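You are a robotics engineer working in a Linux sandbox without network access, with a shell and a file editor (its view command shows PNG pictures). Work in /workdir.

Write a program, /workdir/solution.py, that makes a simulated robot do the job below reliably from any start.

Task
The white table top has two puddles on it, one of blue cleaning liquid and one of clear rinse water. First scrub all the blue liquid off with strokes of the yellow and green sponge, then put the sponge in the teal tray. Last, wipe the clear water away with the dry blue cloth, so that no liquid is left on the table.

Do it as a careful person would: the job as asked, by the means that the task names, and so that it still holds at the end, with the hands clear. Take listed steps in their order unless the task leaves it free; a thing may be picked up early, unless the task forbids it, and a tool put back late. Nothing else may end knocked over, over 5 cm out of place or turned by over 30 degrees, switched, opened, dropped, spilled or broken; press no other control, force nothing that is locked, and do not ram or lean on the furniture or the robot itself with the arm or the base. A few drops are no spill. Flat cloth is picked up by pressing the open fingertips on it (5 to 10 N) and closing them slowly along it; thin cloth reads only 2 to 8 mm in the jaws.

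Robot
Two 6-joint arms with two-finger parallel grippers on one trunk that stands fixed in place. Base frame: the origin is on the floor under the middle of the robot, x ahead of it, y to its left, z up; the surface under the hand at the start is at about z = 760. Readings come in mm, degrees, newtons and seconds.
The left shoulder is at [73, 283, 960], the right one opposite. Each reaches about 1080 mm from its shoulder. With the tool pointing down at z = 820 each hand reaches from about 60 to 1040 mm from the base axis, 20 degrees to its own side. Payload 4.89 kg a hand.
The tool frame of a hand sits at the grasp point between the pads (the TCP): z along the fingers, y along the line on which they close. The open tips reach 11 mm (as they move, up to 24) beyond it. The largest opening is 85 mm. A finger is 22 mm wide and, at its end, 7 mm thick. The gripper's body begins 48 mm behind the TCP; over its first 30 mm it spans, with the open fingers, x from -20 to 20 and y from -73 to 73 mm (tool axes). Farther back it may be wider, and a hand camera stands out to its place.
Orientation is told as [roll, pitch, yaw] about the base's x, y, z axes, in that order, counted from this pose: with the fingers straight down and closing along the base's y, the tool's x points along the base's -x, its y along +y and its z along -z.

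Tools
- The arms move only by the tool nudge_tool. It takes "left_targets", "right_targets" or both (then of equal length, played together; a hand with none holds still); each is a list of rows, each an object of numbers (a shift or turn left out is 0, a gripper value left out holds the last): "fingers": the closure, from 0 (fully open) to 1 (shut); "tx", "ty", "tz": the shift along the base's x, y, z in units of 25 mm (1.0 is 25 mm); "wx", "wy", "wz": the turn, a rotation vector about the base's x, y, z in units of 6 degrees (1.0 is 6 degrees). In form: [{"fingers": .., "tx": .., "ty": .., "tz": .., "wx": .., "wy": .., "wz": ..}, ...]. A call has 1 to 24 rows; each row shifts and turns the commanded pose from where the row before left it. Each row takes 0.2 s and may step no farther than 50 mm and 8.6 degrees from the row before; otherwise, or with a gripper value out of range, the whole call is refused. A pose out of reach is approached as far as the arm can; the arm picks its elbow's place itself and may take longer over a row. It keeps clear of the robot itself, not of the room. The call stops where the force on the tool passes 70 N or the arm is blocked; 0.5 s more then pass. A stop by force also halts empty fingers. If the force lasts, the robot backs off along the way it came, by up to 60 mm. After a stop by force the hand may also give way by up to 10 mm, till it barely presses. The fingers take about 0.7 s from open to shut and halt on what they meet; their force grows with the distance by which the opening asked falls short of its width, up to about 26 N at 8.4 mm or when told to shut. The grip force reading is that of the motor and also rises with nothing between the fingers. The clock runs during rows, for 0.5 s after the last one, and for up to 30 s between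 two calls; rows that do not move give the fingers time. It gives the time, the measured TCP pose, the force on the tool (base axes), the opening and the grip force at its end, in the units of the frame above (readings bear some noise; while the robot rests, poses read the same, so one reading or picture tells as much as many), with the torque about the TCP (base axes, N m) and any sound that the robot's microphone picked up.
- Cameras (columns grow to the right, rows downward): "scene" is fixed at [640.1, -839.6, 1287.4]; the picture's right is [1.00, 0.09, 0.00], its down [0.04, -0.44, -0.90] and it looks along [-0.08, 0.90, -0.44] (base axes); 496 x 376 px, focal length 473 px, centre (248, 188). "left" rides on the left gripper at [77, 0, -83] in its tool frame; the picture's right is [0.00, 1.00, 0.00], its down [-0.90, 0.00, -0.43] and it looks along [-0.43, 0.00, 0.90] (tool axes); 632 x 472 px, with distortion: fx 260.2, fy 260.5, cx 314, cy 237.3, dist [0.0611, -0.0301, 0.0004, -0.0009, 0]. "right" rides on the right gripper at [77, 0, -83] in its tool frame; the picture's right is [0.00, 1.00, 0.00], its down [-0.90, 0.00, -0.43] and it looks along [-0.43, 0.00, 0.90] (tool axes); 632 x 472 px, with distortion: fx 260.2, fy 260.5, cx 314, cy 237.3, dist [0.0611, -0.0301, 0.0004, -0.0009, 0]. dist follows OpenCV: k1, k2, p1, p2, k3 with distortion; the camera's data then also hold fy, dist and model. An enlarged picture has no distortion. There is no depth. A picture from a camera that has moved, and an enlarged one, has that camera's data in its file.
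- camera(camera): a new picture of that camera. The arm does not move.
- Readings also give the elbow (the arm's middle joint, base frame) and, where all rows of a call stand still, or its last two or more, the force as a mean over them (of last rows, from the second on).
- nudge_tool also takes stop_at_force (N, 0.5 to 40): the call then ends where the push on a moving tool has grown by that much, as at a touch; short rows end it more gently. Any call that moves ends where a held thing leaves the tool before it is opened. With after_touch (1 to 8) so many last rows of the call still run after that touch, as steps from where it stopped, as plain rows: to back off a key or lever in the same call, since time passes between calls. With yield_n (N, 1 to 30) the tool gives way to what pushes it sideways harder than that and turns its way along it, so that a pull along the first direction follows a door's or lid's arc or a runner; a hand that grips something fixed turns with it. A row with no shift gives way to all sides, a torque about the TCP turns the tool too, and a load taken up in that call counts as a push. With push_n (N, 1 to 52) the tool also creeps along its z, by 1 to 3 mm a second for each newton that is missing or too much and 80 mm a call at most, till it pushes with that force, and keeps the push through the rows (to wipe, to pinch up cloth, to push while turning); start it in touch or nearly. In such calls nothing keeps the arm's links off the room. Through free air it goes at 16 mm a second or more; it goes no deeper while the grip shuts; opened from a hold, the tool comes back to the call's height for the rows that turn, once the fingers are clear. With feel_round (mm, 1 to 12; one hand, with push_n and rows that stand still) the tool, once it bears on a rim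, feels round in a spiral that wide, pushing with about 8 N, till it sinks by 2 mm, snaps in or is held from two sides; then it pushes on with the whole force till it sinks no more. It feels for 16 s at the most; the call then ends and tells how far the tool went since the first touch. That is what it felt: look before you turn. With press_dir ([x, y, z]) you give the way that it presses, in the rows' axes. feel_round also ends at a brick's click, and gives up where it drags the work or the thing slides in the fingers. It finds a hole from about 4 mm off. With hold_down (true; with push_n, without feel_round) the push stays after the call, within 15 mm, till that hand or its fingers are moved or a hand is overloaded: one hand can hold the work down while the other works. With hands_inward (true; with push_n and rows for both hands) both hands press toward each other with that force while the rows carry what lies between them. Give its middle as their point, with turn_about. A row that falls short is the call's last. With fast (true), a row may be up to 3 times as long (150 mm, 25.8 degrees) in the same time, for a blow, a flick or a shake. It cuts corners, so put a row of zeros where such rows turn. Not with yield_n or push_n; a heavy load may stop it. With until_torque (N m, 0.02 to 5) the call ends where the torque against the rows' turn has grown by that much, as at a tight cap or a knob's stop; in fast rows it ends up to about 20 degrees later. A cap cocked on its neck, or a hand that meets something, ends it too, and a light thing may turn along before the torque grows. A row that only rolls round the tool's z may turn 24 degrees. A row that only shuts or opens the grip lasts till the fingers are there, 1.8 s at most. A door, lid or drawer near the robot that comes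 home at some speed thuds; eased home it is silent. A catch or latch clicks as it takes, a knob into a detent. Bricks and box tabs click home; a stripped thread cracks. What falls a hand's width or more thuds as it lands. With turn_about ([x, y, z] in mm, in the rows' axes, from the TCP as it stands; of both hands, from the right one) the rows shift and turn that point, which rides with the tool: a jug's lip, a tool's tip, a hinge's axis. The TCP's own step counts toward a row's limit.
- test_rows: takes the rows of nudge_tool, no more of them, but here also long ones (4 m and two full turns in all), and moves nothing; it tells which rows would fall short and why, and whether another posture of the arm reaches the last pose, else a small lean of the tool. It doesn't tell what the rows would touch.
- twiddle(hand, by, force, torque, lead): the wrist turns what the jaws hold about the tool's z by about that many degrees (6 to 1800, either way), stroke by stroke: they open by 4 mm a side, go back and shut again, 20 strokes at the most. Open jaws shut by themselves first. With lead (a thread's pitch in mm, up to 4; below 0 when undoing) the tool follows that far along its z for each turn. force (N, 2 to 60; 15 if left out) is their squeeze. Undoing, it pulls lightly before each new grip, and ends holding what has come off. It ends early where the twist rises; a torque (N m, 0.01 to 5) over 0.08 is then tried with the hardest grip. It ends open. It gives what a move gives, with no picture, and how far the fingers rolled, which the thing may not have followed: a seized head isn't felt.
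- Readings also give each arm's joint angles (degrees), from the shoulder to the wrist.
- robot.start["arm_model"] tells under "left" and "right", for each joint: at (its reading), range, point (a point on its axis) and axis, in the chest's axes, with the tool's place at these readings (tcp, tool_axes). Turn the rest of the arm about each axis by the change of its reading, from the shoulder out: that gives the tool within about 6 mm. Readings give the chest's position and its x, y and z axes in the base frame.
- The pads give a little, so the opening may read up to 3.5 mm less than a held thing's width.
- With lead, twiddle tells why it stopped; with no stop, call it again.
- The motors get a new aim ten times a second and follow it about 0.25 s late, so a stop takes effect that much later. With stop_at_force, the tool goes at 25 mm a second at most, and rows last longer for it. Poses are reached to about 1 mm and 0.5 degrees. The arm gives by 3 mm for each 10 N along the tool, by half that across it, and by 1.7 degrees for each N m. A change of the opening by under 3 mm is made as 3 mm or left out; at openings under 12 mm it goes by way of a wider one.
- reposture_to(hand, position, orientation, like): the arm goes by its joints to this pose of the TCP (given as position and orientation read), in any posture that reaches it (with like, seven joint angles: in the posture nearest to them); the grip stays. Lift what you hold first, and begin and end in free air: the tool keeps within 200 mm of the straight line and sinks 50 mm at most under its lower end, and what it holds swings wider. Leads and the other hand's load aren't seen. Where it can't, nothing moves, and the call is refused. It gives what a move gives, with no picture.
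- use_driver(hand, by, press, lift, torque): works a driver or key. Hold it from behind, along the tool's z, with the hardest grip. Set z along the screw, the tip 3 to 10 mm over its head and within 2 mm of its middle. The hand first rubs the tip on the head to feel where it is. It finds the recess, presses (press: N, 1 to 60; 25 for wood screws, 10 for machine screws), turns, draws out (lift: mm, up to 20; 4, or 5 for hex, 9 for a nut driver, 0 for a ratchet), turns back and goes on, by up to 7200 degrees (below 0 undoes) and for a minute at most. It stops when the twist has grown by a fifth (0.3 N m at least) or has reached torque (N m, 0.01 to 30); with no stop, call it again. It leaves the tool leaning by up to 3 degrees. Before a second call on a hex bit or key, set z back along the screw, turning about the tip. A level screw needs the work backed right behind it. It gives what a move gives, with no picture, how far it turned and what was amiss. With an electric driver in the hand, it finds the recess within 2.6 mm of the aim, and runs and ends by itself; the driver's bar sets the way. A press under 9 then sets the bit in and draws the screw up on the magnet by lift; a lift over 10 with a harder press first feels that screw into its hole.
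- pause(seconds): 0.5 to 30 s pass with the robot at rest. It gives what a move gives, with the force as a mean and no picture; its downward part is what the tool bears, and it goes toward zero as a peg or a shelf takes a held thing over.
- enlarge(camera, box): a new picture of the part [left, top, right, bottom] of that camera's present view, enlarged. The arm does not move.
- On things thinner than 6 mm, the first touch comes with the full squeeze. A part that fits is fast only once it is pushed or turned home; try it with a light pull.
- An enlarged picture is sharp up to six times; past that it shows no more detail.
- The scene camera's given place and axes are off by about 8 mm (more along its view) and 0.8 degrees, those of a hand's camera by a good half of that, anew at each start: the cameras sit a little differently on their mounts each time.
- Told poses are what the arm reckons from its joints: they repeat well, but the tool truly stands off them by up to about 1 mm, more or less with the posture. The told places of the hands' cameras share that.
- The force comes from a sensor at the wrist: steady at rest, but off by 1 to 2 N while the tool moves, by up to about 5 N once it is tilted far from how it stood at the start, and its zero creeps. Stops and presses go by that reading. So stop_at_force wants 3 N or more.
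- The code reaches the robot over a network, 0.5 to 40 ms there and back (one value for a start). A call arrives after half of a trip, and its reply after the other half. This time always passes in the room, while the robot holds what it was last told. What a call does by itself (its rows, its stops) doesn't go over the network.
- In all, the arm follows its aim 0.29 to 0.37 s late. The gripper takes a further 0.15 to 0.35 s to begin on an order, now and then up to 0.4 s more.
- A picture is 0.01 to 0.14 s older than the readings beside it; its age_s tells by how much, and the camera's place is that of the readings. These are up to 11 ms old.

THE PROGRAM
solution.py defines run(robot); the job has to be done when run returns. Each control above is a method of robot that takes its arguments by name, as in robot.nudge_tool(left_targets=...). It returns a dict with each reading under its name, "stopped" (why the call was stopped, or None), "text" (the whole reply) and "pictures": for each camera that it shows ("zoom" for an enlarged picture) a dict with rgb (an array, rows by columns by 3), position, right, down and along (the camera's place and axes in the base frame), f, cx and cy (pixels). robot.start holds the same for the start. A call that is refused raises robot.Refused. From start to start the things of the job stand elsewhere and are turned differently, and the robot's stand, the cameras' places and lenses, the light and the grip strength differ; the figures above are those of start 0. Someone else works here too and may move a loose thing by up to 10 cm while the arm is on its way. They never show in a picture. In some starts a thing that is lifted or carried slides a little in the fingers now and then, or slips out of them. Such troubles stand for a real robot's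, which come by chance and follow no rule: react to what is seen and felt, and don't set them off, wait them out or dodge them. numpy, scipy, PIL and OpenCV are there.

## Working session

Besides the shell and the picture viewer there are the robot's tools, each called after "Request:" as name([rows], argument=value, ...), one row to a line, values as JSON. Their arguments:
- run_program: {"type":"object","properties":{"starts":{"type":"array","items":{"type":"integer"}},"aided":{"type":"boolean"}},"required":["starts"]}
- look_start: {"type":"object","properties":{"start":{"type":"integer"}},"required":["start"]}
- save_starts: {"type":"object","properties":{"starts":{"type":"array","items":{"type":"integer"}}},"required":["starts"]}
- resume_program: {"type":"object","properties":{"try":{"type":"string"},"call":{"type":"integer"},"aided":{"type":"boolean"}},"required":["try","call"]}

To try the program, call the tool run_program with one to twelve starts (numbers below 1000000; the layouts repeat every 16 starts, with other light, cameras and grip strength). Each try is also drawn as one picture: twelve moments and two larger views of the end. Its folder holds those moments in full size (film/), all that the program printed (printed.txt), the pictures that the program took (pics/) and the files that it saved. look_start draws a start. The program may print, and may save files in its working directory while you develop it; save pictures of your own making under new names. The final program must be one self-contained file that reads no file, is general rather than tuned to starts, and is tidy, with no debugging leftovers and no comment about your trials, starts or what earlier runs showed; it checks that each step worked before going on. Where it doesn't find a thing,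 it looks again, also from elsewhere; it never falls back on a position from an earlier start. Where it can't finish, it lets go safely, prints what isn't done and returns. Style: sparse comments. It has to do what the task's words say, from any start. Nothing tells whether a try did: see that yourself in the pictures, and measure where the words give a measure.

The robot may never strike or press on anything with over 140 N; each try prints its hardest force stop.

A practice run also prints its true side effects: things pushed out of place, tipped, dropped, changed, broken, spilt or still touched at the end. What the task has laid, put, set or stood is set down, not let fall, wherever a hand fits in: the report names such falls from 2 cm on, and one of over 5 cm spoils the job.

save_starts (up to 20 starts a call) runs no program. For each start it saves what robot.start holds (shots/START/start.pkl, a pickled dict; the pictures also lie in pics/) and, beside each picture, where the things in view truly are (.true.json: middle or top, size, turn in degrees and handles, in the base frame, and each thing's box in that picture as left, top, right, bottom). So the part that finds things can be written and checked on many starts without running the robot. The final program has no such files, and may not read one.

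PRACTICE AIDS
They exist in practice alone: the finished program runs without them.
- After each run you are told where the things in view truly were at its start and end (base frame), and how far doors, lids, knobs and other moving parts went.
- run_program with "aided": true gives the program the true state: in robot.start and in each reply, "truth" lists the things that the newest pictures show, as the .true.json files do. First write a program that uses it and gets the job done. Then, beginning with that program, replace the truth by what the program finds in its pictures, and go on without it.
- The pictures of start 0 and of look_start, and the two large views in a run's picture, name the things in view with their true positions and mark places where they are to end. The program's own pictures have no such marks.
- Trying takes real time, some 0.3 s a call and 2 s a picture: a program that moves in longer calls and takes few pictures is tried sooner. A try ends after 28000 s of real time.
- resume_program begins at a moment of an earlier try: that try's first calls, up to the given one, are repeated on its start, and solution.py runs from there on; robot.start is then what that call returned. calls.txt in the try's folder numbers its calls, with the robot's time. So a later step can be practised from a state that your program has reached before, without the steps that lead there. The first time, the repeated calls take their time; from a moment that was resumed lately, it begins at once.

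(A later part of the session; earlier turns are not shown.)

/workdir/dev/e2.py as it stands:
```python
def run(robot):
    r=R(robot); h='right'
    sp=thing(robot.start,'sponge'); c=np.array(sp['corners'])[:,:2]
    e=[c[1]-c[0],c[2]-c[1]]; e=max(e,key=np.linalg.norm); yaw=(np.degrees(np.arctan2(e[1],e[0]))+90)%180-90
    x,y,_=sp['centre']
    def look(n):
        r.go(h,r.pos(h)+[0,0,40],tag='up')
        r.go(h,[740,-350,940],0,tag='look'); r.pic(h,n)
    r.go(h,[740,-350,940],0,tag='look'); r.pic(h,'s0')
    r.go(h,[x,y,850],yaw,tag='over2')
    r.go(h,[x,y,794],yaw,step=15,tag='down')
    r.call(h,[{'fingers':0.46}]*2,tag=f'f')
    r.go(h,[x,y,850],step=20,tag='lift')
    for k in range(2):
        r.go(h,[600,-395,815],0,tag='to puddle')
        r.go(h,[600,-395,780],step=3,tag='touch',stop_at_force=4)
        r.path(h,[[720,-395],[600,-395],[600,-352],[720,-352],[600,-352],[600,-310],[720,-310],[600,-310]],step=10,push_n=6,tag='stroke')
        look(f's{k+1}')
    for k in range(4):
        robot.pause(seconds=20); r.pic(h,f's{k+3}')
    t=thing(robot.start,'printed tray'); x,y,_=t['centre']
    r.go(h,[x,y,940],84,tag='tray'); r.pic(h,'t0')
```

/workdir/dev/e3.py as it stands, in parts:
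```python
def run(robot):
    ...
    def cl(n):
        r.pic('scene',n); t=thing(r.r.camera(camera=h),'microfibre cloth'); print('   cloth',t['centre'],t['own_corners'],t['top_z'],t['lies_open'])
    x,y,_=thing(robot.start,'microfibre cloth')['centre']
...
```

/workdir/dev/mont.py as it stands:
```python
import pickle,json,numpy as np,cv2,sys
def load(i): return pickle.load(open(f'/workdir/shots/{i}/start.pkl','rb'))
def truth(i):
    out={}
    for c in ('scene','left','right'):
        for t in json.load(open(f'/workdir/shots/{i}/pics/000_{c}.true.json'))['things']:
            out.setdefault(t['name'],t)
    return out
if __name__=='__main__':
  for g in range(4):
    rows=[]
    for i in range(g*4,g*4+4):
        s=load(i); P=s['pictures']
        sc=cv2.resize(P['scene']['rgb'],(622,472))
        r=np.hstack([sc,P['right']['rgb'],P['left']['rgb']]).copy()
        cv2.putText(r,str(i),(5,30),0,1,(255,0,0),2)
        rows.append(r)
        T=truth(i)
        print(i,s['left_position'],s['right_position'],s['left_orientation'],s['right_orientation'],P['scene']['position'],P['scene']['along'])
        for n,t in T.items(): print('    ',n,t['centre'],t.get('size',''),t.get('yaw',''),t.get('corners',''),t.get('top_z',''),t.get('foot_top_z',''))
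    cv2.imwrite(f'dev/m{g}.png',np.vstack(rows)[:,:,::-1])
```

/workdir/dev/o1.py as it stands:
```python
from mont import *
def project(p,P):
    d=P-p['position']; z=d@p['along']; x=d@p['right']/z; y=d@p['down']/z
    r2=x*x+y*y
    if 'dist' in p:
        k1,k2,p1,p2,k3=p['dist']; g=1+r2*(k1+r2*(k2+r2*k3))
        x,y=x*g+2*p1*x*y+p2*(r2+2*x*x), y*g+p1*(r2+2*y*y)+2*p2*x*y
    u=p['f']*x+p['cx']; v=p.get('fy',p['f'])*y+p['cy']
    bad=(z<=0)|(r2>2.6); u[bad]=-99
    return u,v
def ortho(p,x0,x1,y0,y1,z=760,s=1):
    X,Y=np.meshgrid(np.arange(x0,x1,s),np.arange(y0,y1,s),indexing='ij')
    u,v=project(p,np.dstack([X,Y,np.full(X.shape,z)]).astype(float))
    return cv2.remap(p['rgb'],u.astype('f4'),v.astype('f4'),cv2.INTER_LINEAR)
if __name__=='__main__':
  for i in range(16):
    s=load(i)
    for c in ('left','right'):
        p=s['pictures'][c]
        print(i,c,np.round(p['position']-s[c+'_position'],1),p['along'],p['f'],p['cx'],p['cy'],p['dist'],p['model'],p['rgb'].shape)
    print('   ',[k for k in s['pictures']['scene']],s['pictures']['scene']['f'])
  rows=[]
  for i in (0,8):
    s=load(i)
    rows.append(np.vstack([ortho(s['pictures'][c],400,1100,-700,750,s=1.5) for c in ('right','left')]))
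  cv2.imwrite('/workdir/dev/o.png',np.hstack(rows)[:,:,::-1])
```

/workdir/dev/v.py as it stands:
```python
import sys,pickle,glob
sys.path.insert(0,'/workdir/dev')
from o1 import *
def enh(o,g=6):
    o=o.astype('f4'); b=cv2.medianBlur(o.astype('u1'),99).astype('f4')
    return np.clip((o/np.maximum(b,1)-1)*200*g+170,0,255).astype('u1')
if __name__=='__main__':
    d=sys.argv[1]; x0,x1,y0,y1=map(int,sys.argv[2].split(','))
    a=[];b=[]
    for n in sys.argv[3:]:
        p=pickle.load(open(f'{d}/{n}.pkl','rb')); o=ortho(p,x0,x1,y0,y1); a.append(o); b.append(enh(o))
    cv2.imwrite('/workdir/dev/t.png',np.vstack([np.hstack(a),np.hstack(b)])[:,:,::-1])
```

View /workdir/runs/004_start4/film.png

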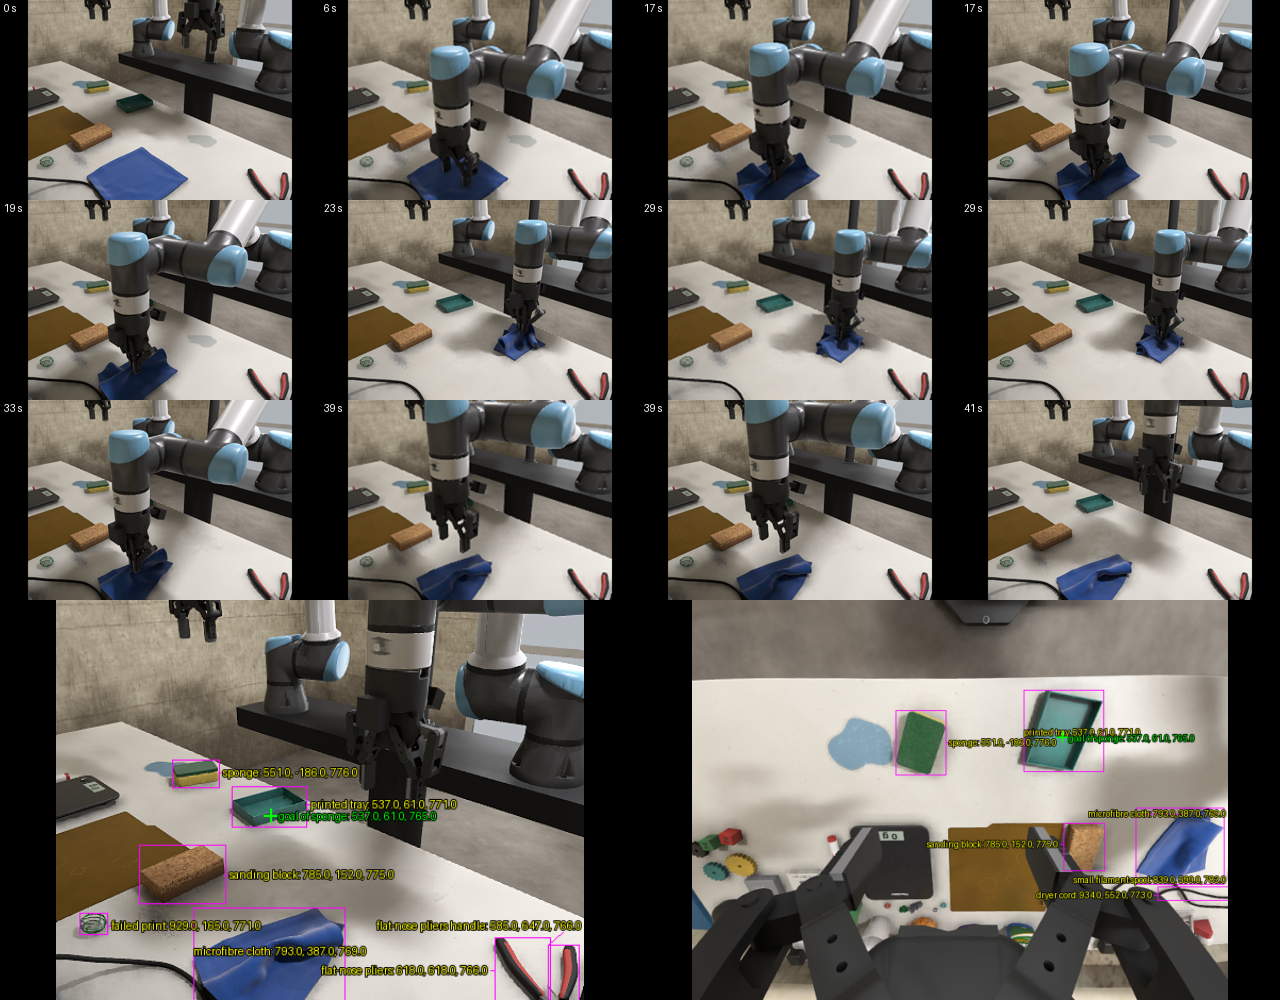

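```bash
cd /workdir; head -4 runs/004_start4/printed.txt | cut -c1-150; python3 dev/v.py runs/004_start4 440,900,250,550 s0 s1
```

```text
look       t=1.5 p=[603.2, 395.3, 940.2] o=[-0.1, 0.1, -0.2] F=[0.3, 0.3, 0.3] T=[-0.04, 0.01, 0.02] w=85.0 g=0.0 stop=None pics=[]
over       t=3.6 p=[798.1, 374.5, 799.7] o=[0.0, 0.1, 0.3] F=[0.3, 0.2, 0.1] T=[-0.03, 0.03, -0.01] w=64.4 g=0.0 stop=None pics=[]
touch      t=6.0 p=[797.9, 375.5, 781.8] o=[0.0, -0.1, 0.4] F=[0.6, 0.1, 2.3] T=[-0.07, 0.08, 0.0] w=64.4 g=0.6 stop=stopped in row 9 (left hand): the
press      t=7.2 p=[797.8, 375.5, 780.9] o=[0.0, -0.1, 0.3] F=[-0.8, 0.4, 6.5] T=[-0.04, 0.05, 0.01] w=64.8 g=1.2 stop=None pics=[]
```

View /workdir/dev/t.png

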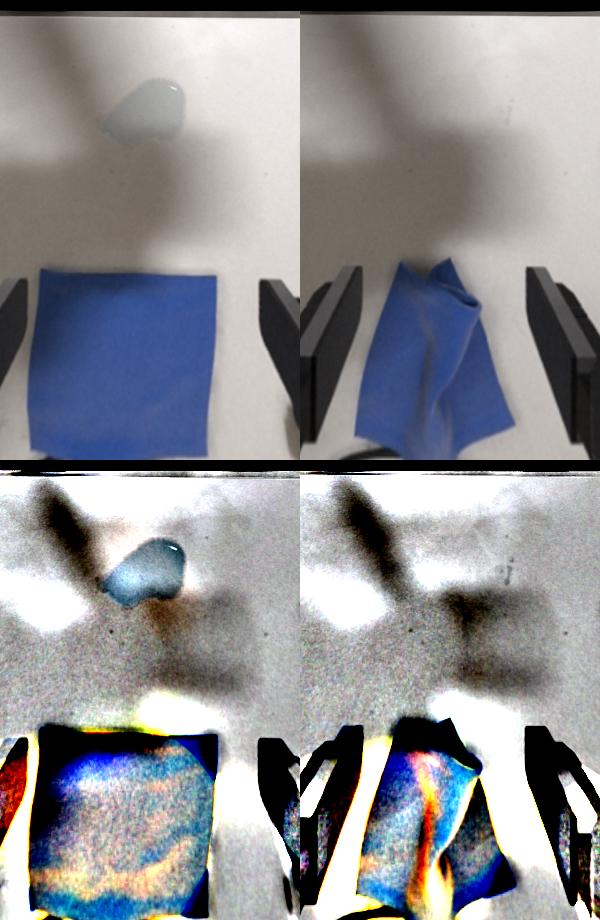

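Request:
save_starts(starts=[16,17,18,19,20,21,22,23,24,25,26,27,28,29,30,31,32,33,34,35])

```text
shots/16: start.pkl, pics/000_scene.true.json, pics/000_right.true.json, pics/000_left.true.json
shots/17: start.pkl, pics/000_scene.true.json, pics/000_right.true.json, pics/000_left.true.json
shots/18: start.pkl, pics/000_scene.true.json, pics/000_right.true.json, pics/000_left.true.json
shots/19: start.pkl, pics/000_scene.true.json, pics/000_right.true.json, pics/000_left.true.json
shots/20: start.pkl, pics/000_scene.true.json, pics/000_right.true.json, pics/000_left.true.json
shots/21: start.pkl, pics/000_scene.true.json, pics/000_right.true.json, pics/000_left.true.json
shots/22: start.pkl, pics/000_scene.true.json, pics/000_right.true.json, pics/000_left.true.json
shots/23: start.pkl, pics/000_scene.true.json, pics/000_right.true.json, pics/000_left.true.json
shots/24: start.pkl, pics/000_scene.true.json, pics/000_right.true.json, pics/000_left.true.json
shots/25: start.pkl, pics/000_scene.true.json, pics/000_right.true.json, pics/000_left.true.json
shots/26: start.pkl, pics/000_scene.true.json, pics/000_right.true.json, pics/000_left.true.json
shots/27: start.pkl, pics/000_scene.true.json, pics/000_right.true.json, pics/000_left.true.json
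shots/28: start.pkl, pics/000_scene.true.json, pics/000_right.true.json, pics/000_left.true.json
shots/29: start.pkl, pics/000_scene.true.json, pics/000_right.true.json, pics/000_left.true.json
shots/30: start.pkl, pics/000_scene.true.json, pics/000_right.true.json, pics/000_left.true.json
shots/31: start.pkl, pics/000_scene.true.json, pics/000_right.true.json, pics/000_left.true.json
shots/32: start.pkl, pics/000_scene.true.json, pics/000_right.true.json, pics/000_left.true.json
shots/33: start.pkl, pics/000_scene.true.json, pics/000_right.true.json, pics/000_left.true.json
shots/34: start.pkl, pics/000_scene.true.json, pics/000_right.true.json, pics/000_left.true.json
shots/35: start.pkl, pics/000_scene.true.json, pics/000_right.true.json, pics/000_left.true.json
```

Request:
save_starts(starts=[36,37,38,39,40,41,42,43,44,45,46,47,48,49,50,51,52,53,54,55])

```text
shots/36: start.pkl, pics/000_scene.true.json, pics/000_right.true.json, pics/000_left.true.json
shots/37: start.pkl, pics/000_scene.true.json, pics/000_right.true.json, pics/000_left.true.json
shots/38: start.pkl, pics/000_scene.true.json, pics/000_right.true.json, pics/000_left.true.json
shots/39: start.pkl, pics/000_scene.true.json, pics/000_right.true.json, pics/000_left.true.json
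shots/40: start.pkl, pics/000_scene.true.json, pics/000_right.true.json, pics/000_left.true.json
shots/41: start.pkl, pics/000_scene.true.json, pics/000_right.true.json, pics/000_left.true.json
shots/42: start.pkl, pics/000_scene.true.json, pics/000_right.true.json, pics/000_left.true.json
shots/43: start.pkl, pics/000_scene.true.json, pics/000_right.true.json, pics/000_left.true.json
shots/44: start.pkl, pics/000_scene.true.json, pics/000_right.true.json, pics/000_left.true.json
shots/45: start.pkl, pics/000_scene.true.json, pics/000_right.true.json, pics/000_left.true.json
shots/46: start.pkl, pics/000_scene.true.json, pics/000_right.true.json, pics/000_left.true.json
shots/47: start.pkl, pics/000_scene.true.json, pics/000_right.true.json, pics/000_left.true.json
shots/48: start.pkl, pics/000_scene.true.json, pics/000_right.true.json, pics/000_left.true.json
shots/49: start.pkl, pics/000_scene.true.json, pics/000_right.true.json, pics/000_left.true.json
shots/50: start.pkl, pics/000_scene.true.json, pics/000_right.true.json, pics/000_left.true.json
shots/51: start.pkl, pics/000_scene.true.json, pics/000_right.true.json, pics/000_left.true.json
shots/52: start.pkl, pics/000_scene.true.json, pics/000_right.true.json, pics/000_left.true.json
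shots/53: start.pkl, pics/000_scene.true.json, pics/000_right.true.json, pics/000_left.true.json
shots/54: start.pkl, pics/000_scene.true.json, pics/000_right.true.json, pics/000_left.true.json
shots/55: start.pkl, pics/000_scene.true.json, pics/000_right.true.json, pics/000_left.true.json
```

Request:
save_starts(starts=[56,57,58,59,60,61,62,63,64,65,66,67,68,69,70,71,72,73,74,75])

```text
shots/56: start.pkl, pics/000_scene.true.json, pics/000_right.true.json, pics/000_left.true.json
shots/57: start.pkl, pics/000_scene.true.json, pics/000_right.true.json, pics/000_left.true.json
shots/58: start.pkl, pics/000_scene.true.json, pics/000_right.true.json, pics/000_left.true.json
shots/59: start.pkl, pics/000_scene.true.json, pics/000_right.true.json, pics/000_left.true.json
shots/60: start.pkl, pics/000_scene.true.json, pics/000_right.true.json, pics/000_left.true.json
shots/61: start.pkl, pics/000_scene.true.json, pics/000_right.true.json, pics/000_left.true.json
shots/62: start.pkl, pics/000_scene.true.json, pics/000_right.true.json, pics/000_left.true.json
shots/63: start.pkl, pics/000_scene.true.json, pics/000_right.true.json, pics/000_left.true.json
shots/64: start.pkl, pics/000_scene.true.json, pics/000_right.true.json, pics/000_left.true.json
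shots/65: start.pkl, pics/000_scene.true.json, pics/000_right.true.json, pics/000_left.true.json
shots/66: start.pkl, pics/000_scene.true.json, pics/000_right.true.json, pics/000_left.true.json
shots/67: start.pkl, pics/000_scene.true.json, pics/000_right.true.json, pics/000_left.true.json
shots/68: start.pkl, pics/000_scene.true.json, pics/000_right.true.json, pics/000_left.true.json
shots/69: start.pkl, pics/000_scene.true.json, pics/000_right.true.json, pics/000_left.true.json
shots/70: start.pkl, pics/000_scene.true.json, pics/000_right.true.json, pics/000_left.true.json
shots/71: start.pkl, pics/000_scene.true.json, pics/000_right.true.json, pics/000_left.true.json
shots/72: start.pkl, pics/000_scene.true.json, pics/000_right.true.json, pics/000_left.true.json
shots/73: start.pkl, pics/000_scene.true.json, pics/000_right.true.json, pics/000_left.true.json
shots/74: start.pkl, pics/000_scene.true.json, pics/000_right.true.json, pics/000_left.true.json
shots/75: start.pkl, pics/000_scene.true.json, pics/000_right.true.json, pics/000_left.true.json
```

```bash
cd /workdir/dev; cat > c1.py <<'E'
from o1 import *
import matplotlib; 
E
python3 c1.py; cat > c1.py <<'E'
from o1 import *
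def wb(o):
    f=o.reshape(-1,3).astype(float); L=f.mean(1)
    ok=(f.max(1)<250)&(f.min(1)>0.6*f.max(1))&(L>20)
    f=f[ok];L=L[ok]; lo,hi=np.percentile(L,[55,90])
    return np.median(f[(L>=lo)&(L<=hi)],0)
S={k:[] for k in ('ref','green','tray','cloth','blue','water')}
W=[]
for i in range(76):
    s=load(i);T=truth(i); c=np.array(T['microfibre cloth']['centre']); off=c[:2]-[898,325]
    for cam in ('left','right'):
        p=s['pictures'][cam]; o=ortho(p,550+off[0],820+off[0],-600,600,s=3); ref=wb(o); S['ref'].append(ref)
        def samp(x,y,z,r):
            q=ortho(p,x-r,x+r,y-r,y+r,z=z).reshape(-1,3)
            return None if (q.max(1)==0).any() else np.median(q,0)/ref
        for k,v in dict(green=samp(*T['sponge']['centre'][:2],792,15),tray=samp(*T['printed tray']['centre'][:2],765,20),
                cloth=samp(c[0]-50,c[1],763,20) if cam=='left' else None,blue=samp(660+off[0],-345+off[1],760,15) if cam=='right' else None,water=samp(655+off[0],347+off[1],760,12) if cam=='left' else None).items():
            if v is not None: S[k].append(v)
        if cam=='left':
            w=ortho(p,575+off[0],735+off[0],265+off[1],425+off[1]); w=w.copy(); cv2.putText(w,str(i),(2,14),0,.5,(255,0,0)); W.append(w)
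for k,v in S.items():
    v=np.array(v); L=np.log(v+.01); print(k,len(v))
    for n,a in (('G',v[:,1]),('G-R',L[:,1]-L[:,0]),('B-G',L[:,2]-L[:,1])): print('   ',n,np.round(np.percentile(a,[0,3,10,50,90,97,100]),2))
W+= [W[0]*0]*(77-len(W))
cv2.imwrite('t.png',np.vstack([np.hstack(W[i:i+11]) for i in range(0,77,11)])[:,:,::-1])
E
python3 c1.py
```

```text
ref 152
    G [151.   173.36 187.1  208.   224.8  230.   236.  ]
    G-R [-0.12 -0.07 -0.06 -0.02  0.01  0.05  0.18]
    B-G [-0.18 -0.14 -0.11 -0.07 -0.02 -0.01  0.05]
green 96
    G [0.22 0.25 0.31 0.43 0.46 0.47 0.54]
    G-R [0.   0.35 0.38 0.56 0.6  0.61 0.66]
    B-G [-0.47 -0.41 -0.39 -0.37 -0.27 -0.22  0.01]
tray 148
    G [0.17 0.2  0.23 0.35 0.7  0.76 0.94]
    G-R [0.15 0.36 0.45 0.54 0.63 0.66 0.66]
    B-G [-0.2  -0.16 -0.12 -0.05 -0.    0.02  0.05]
cloth 76
    G [0.18 0.2  0.24 0.42 0.51 0.55 0.56]
    G-R [0.32 0.34 0.36 0.42 0.5  0.57 0.63]
    B-G [0.49 0.52 0.54 0.58 0.61 0.62 0.66]
blue 76
    G [0.64 0.68 0.71 0.74 0.76 0.79 0.95]
    G-R [0.21 0.22 0.22 0.24 0.25 0.25 0.26]
    B-G [0.08 0.14 0.14 0.15 0.16 0.16 0.16]
water 76
    G [0.51 0.6  0.73 0.9  1.05 1.14 1.24]
    G-R [-0.01  0.01  0.02  0.03  0.04  0.04  0.04]
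    B-G [-0.03 -0.02 -0.    0.01  0.02  0.02  0.03]Traceback (most recent call last):
  File "/workdir/dev/c1.py", line 2, in <module>
    import matplotlib;
    ^^^^^^^^^^^^^^^^^
ModuleNotFoundError: No module named 'matplotlib'
```

View /workdir/dev/t.png

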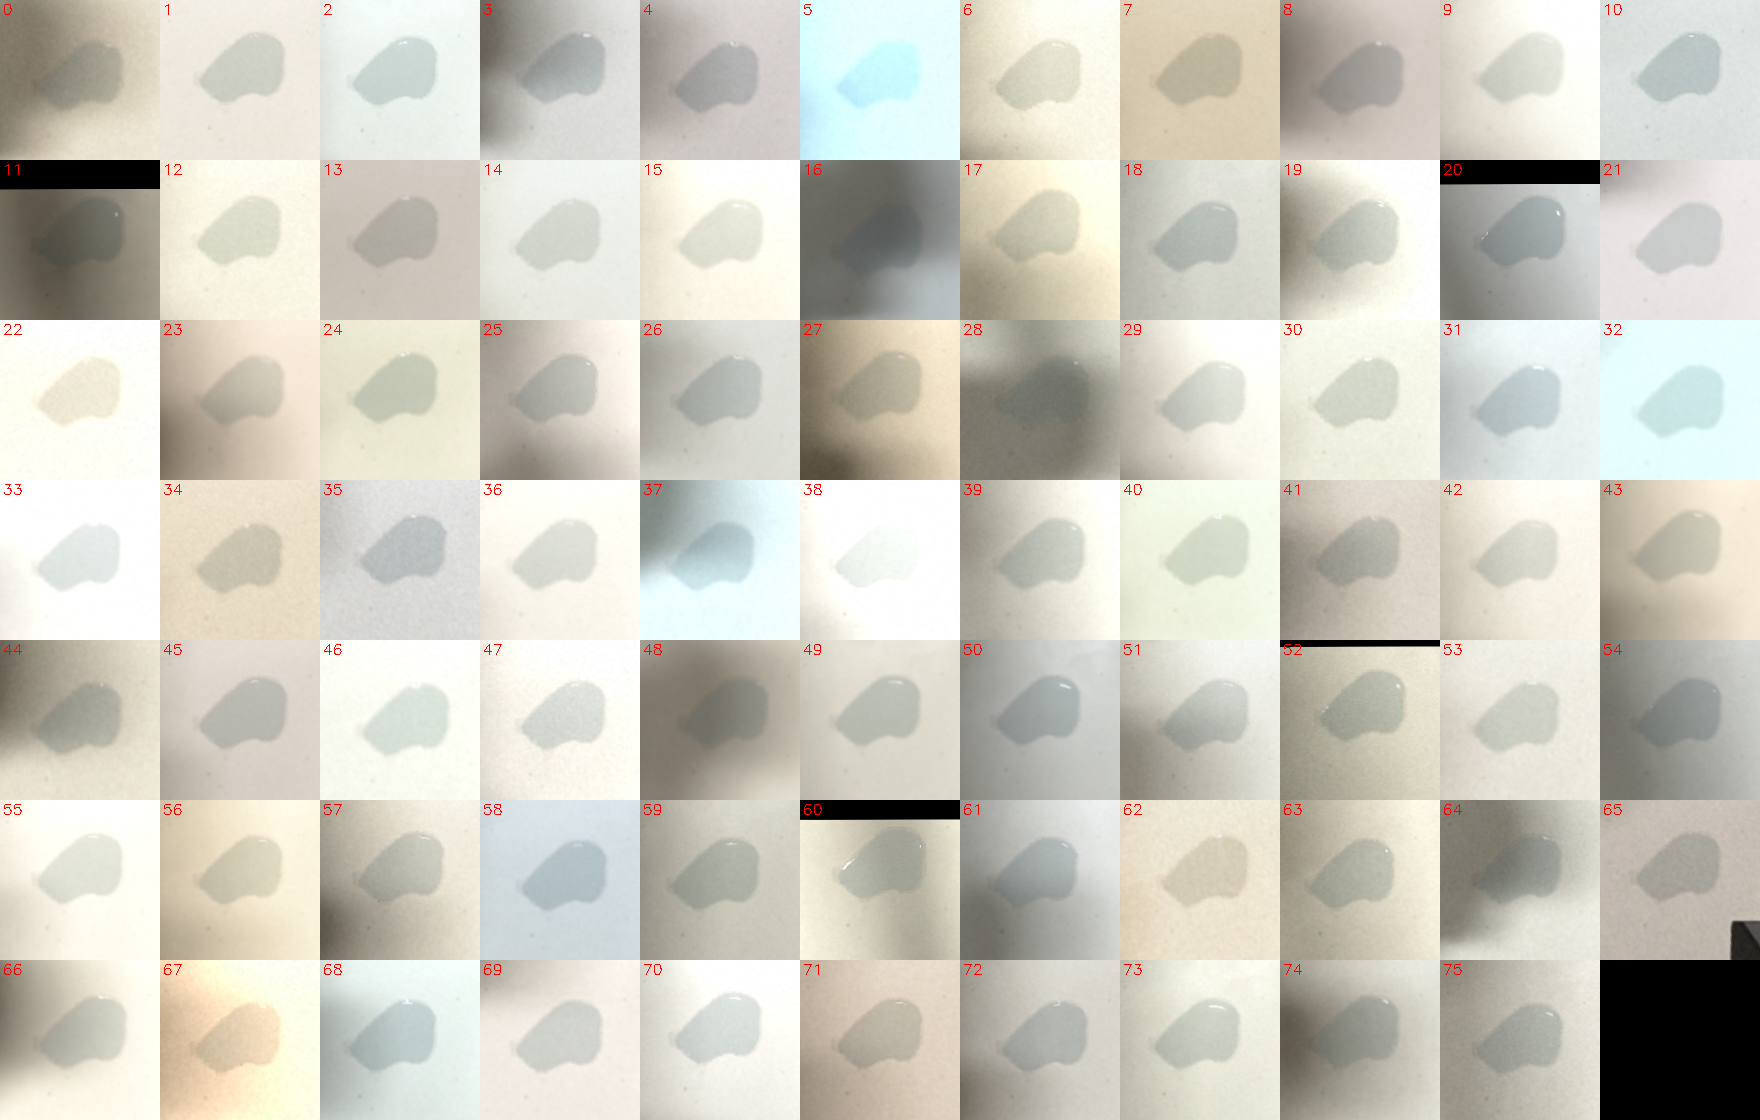

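```bash
cd /workdir/dev; cat > p1.py <<'E'
"""Scrub off the blue liquid, put the sponge in the tray, wipe up the water with the cloth."""
from collections import namedtuple

import cv2
import numpy as np
from scipy.optimize import least_squares
from scipy.spatial import cKDTree
from scipy.spatial.transform import Rotation

TABLE = 760.0
SPONGE = (94.0, 66.0, 32.0)
TRAY = (120.0, 90.0, 22.0)

# Pictures are laid flat on a map of the table: rows along x, columns along y, 1 mm a cell.
ORIGIN = np.array([380, -750])
GRID = np.dstack(np.mgrid[0:720, 0:1500]).astype(np.float32) + ORIGIN.astype(np.float32)

Box = namedtuple("Box", "centre yaw misfit")
Patch = namedtuple("Patch", "centre points")


def heading(yaw):
    return np.array([np.cos(np.radians(yaw)), np.sin(np.radians(yaw))])


def across(yaw):
    return heading(yaw + 90)


def half_turn(yaw):
    return (yaw + 90) % 180 - 90


def corners(centre, yaw, size):
    signs = np.array([[1, 1], [1, -1], [-1, -1], [-1, 1]]) / 2
    return centre + signs * size[:2] @ np.array([heading(yaw), across(yaw)])


def disc(radius):
    return cv2.getStructuringElement(cv2.MORPH_ELLIPSE, (2 * radius + 1,) * 2)


def grow(mask, radius):
    return cv2.dilate(mask.astype(np.uint8), disc(radius)) > 0


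def tidy(mask, radius):
    return cv2.morphologyEx(mask.astype(np.uint8), cv2.MORPH_OPEN, disc(radius)) > 0


def blobs(mask, least, most=np.inf):
    _, labels, stats, _ = cv2.connectedComponentsWithStats(mask.astype(np.uint8))
    areas = stats[:, cv2.CC_STAT_AREA]
    return [labels == i for i in np.argsort(-areas) if i and least <= areas[i] <= most]


def outline(mask):
    found, _ = cv2.findContours(mask.astype(np.uint8), cv2.RETR_EXTERNAL, cv2.CHAIN_APPROX_NONE)
    return max(found, key=len)[:, 0, ::-1] + ORIGIN


def filled(polygon):
    cells = np.round(polygon - ORIGIN)[:, ::-1].astype(np.int32)
    return cv2.fillPoly(np.zeros(GRID.shape[:2], np.uint8), [cells], 1) > 0


def at(layer, points):
    cells = np.clip(np.round(points - ORIGIN).astype(int), 0, np.array(layer.shape[:2]) - 1)
    return layer[cells[..., 0], cells[..., 1]]


def patch(mask):
    return Patch(GRID[mask].mean(0, dtype=float), GRID[mask].astype(float))


def camera_pose(picture, mount):
    """Place and axes of a camera that sits off its told mount by a shift and a turn."""
    axes = np.array([picture["right"], picture["down"], picture["along"]])
    return picture["position"] + mount[:3] @ axes, Rotation.from_rotvec(mount[3:]).as_matrix() @ axes


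class View:
    """A hand camera's picture on the map of the table, sorted by colour."""

    def __init__(self, picture, tcp, yaw, opening, mount):
        self.picture, self.tcp, self.yaw = picture, tcp, yaw
        self.place, self.axes = camera_pose(picture, mount)
        u, v = self.pixels(np.dstack([GRID, np.full(GRID.shape[:2], TABLE, np.float32)]))
        rgb = cv2.remap(picture["rgb"].astype(np.float32), u, v, cv2.INTER_LINEAR, borderMode=cv2.BORDER_REPLICATE)
        self.seen = cv2.remap(self.unhidden(opening), u, v, cv2.INTER_NEAREST) > 0
        self.log = np.log(cv2.GaussianBlur(rgb, (0, 0), 1.2) / self.white(rgb) + 0.01)
        red, green, blue = self.log.transpose(2, 0, 1)
        self.light = np.exp(green)
        self.warmth = red - green
        self.tint = np.hypot(green - red, blue - green)
        self.hue = np.degrees(np.arctan2(blue - green, green - red))

    def pixels(self, points):
        pic = self.picture
        ray = (points - self.place.astype(np.float32)) @ self.axes.T.astype(np.float32)
        depth = np.maximum(ray[..., 2], 1)
        x, y = ray[..., 0] / depth, ray[..., 1] / depth
        k1, k2, p1, p2, k3 = map(float, pic.get("dist", np.zeros(5)))
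        r2 = np.minimum(x * x + y * y, 2.6)
        gain = 1 + r2 * (k1 + r2 * (k2 + r2 * k3))
        x, y = np.clip(x, -3, 3), np.clip(y, -3, 3)
        u = pic["f"] * (x * gain + 2 * p1 * x * y + p2 * (r2 + 2 * x * x)) + pic["cx"]
        v = pic.get("fy", pic["f"]) * (y * gain + p1 * (r2 + 2 * y * y) + 2 * p2 * x * y) + pic["cy"]
        return u.astype(np.float32), v.astype(np.float32)

    def unhidden(self, opening):
        free = np.zeros(self.picture["rgb"].shape[:2], np.uint8)
        free[2:-2, 2:-2] = 1
        gap, tip = opening / 2, 30 - opening * 0.14
        finger = [(gap - 5, -tip), (gap + 14, -tip), (gap - 8, 25), (gap + 38, 25), (gap - 25, 48), (80, 48)]
        body = [(-80, 42), (80, 42), (-80, 70), (80, 70)]
        for part in (finger, [(-y, z) for y, z in finger], body):
            points = [self.tcp + np.r_[x * heading(self.yaw) + y * across(self.yaw), z]
                      for y, z in part for x in (-18, 18)]
            hull = cv2.convexHull(np.column_stack(self.pixels(np.array(points))).astype(np.int32))
            cv2.fillConvexPoly(free, hull, 0)
        return free

    def white(self, rgb):
        cells = rgb[::4, ::4][self.seen[::4, ::4]]
        cells = cells[cells.min(1) > 0.6 * cells.max(1)]
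        unclipped = cells[cells.max(1) < 250]
        cells = unclipped if len(unclipped) > 0.1 * len(cells) else cells
        if len(cells) < 10:
            return np.full(3, 200, np.float32)
        level = cells.mean(1)
        low, high = np.percentile(level, [60, 95])
        return np.median(cells[(level >= low) & (level <= high)], 0)

    def coloured(self, first, last, tint):
        return self.seen & (self.hue > first) & (self.hue <= last) & (self.tint > tint)

    def green(self):
        return self.coloured(-72, -24, 0.3)

    def yellow(self):
        return self.coloured(-110, -72, 0.5) & (self.warmth < 0.24)

    def teal(self):
        return self.coloured(-27, 16, 0.25)

    def cloth_blue(self):
        return self.coloured(42, 80, 0.42)

    def liquid_blue(self):
        mask = self.coloured(12, 55, 0.13) & (self.tint < 0.45) & (self.light > 0.2)
        return mask & ~grow(tidy(self.teal() | self.cloth_blue(), 2), 4)

    def things(self):
        return tidy(self.seen & ((self.tint > 0.45) | (self.light < 0.2)), 2)

    def on_plane(self, points, z, source=TABLE):
        """Where the lines of sight through points at height source meet the height z."""
        return self.place[:2] + (points - self.place[:2]) * (self.place[2] - z) / (self.place[2] - source)

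    def whole(self, mask):
        return not (grow(mask, 4) & ~self.seen).any()


def fit_box(view, blob, size, low, high):
    """Pose of an upright box between two heights whose silhouette best matches the blob."""
    edge = outline(blob)
    edge = edge[~at(grow(~view.seen, 3), edge)][::3]
    if len(edge) < 30:
        return None

    def silhouette(pose):
        base = corners(pose[:2], pose[2], np.array(size))
        points = np.vstack([view.on_plane(base, TABLE, z) for z in (low, high)])
        return points[cv2.convexHull(points.astype(np.float32), returnPoints=False)[:, 0]]

    def gaps(pose):
        hull = silhouette(pose)
        side = np.roll(hull, -1, 0) - hull
        normal = np.column_stack([side[:, 1], -side[:, 0]]) / np.linalg.norm(side, axis=1, keepdims=True)
        return np.r_[(edge @ normal.T - (hull * normal).sum(1)).max(1) - pose[3], pose[3]]

    middle = view.on_plane(patch(blob).centre, (low + high) / 2)
    best = min((least_squares(gaps, [*middle, yaw, 0], loss="soft_l1", max_nfev=40) for yaw in (0, 45, 90, 135)),
               key=lambda fit: fit.cost)
    shape = filled(silhouette(best.x))
    misfit = np.abs(best.fun).mean()
    if misfit > 3.5 or abs(best.x[3]) > 6 or (shape & view.seen).sum() < 0.7 * shape.sum():
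        return None
    return Box(best.x[:2], half_turn(best.x[2]), misfit)


def best_box(view, mask, size, low, high):
    footprint = size[0] * size[1]
    fits = [fit_box(view, blob, size, low, high) for blob in blobs(mask, 0.35 * footprint, 4 * footprint)[:4]]
    return min(filter(None, fits), key=lambda box: box.misfit, default=None)


def find_sponge(view):
    top = TABLE + SPONGE[2]
    return (best_box(view, tidy(view.green(), 3), SPONGE, top - 6, top)
            or best_box(view, tidy(view.green() | view.yellow(), 3), SPONGE, TABLE, top))


def find_tray(view):
    teal = tidy(view.teal(), 1)
    mask = teal | (view.green() & grow(teal, 12))
    return best_box(view, mask, TRAY, TABLE, TABLE + TRAY[2])


def on_white(view, blob):
    ring = grow(blob, 12) & ~grow(blob, 6) & view.seen
    return ring.any() and view.things()[ring].mean() < 0.45


def find_blue(view):
    for blob in blobs(tidy(view.liquid_blue(), 3), 1200, 40000):
        if np.median(view.tint[blob]) > 0.18 and view.light[blob].mean() > 0.25 and on_white(view, blob):
            return patch(blob)
    return None


def find_cloth(view):
    for blob in blobs(tidy(view.cloth_blue(), 3), 4000, 50000):
        if on_white(view, blob) and not blob[-1].any():
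            return patch(filled(outline(blob)))
    return None
E
cat > t1.py <<'E'
from mont import *
from p1 import *
import time
def mk(s,c): return View(s['pictures'][c],np.array(s[c+'_position']),s[c+'_orientation'][2],s[c+'_width'],np.zeros(6))
def syaw(t):
    c=np.array(t['corners'])[:,:2]; e=max([c[1]-c[0],c[2]-c[1]],key=np.linalg.norm); return np.degrees(np.arctan2(e[1],e[0]))
if __name__=='__main__':
  E={k:[] for k in 'stbc'}
  t0=time.time()
  for i in range(76):
    s=load(i);T=truth(i); c=np.array(T['microfibre cloth']['centre']); off=c[:2]-[898,325]
    for cam in ('right','left'):
        v=mk(s,cam)
        for k,f,tr,yw in (('s',find_sponge,T['sponge']['centre'],syaw(T['sponge'])),('t',find_tray,T['printed tray']['centre'],T['printed tray']['yaw']),('b',find_blue,off+[660,-345],0),('c',find_cloth,c,0)):
            r=f(v); vis=at(v.seen,np.array(tr[:2])+np.array([[0,0],[50,50],[-50,50],[50,-50],[-50,-50]])).all()
            if r is None:
                if vis: print(i,cam,k,'MISSED')
                continue
            e=r.centre-tr[:2]; ey=half_turn(r.yaw-yw) if k in 'st' else 0
            if np.linalg.norm(e)>25 and (vis or np.linalg.norm(e)>90) or abs(ey)>6: print(i,cam,k,'ERR',np.round(e),round(ey),vis)
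            elif vis: E[k].append([*e,ey,r.misfit if k in 'st' else len(r.points)])
  for k,e in E.items(): e=np.array(e); print(k,len(e),'mean',e.mean(0).round(1),'sd',e.std(0).round(1),'max',np.abs(e).max(0).round(1))
  print(time.time()-t0)
E
python3 t1.py
```

```text
5 left b ERR [ 186. 1079.] 0 False
6 right t MISSED
22 right t MISSED
29 right c ERR [ 45. -80.] 0 False
32 left c ERR [26. -6.] 0 True
54 right t MISSED
65 left c ERR [-20. -20.] 0 True
70 right t MISSED
s 82 mean [-1.2 -1.1  0.1  0.6] sd [3.7 5.3 0.4 0.1] max [11.2 15.7  1.4  1. ]
t 93 mean [-1.5 -1.7  0.   0.5] sd [4.2 5.9 0.5 0.1] max [ 9.6 16.5  1.3  0.9]
b 64 mean [-1.4000e+00 -4.9000e+00  0.0000e+00  7.9805e+03] sd [  3.8   4.9   0.  225.1] max [   9.9   15.     0.  8692. ]
c 58 mean [ 5.80000e+00 -3.20000e+00  0.00000e+00  3.14724e+04] sd [   6.2    5.3    0.  2078.9] max [1.8700e+01 1.7800e+01 0.0000e+00 3.4026e+04]
51.692214488983154
```

```bash
cd /workdir/dev; cat > sh.py <<'E'
from t1 import *
def paint(v):
    im=np.clip(np.exp(v.log)*190,0,255).astype('u1'); im[~v.seen]//=3
    m=im//2
    for k,c in ((v.green(),(0,255,0)),(v.yellow(),(255,255,0)),(v.teal(),(0,255,255)),(v.cloth_blue(),(0,0,255)),(v.liquid_blue(),(255,0,255))): m[k]=c
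    return im,m
if __name__=='__main__':
    rows=[np.hstack(paint(mk(load(i),c))) for i,c in ((5,'left'),(6,'right'),(32,'left'))]
    cv2.imwrite('t.png',cv2.resize(np.vstack(rows),None,fx=.5,fy=.5,interpolation=cv2.INTER_AREA)[:,:,::-1])
E
python3 sh.py
```

```text
(no output)
```

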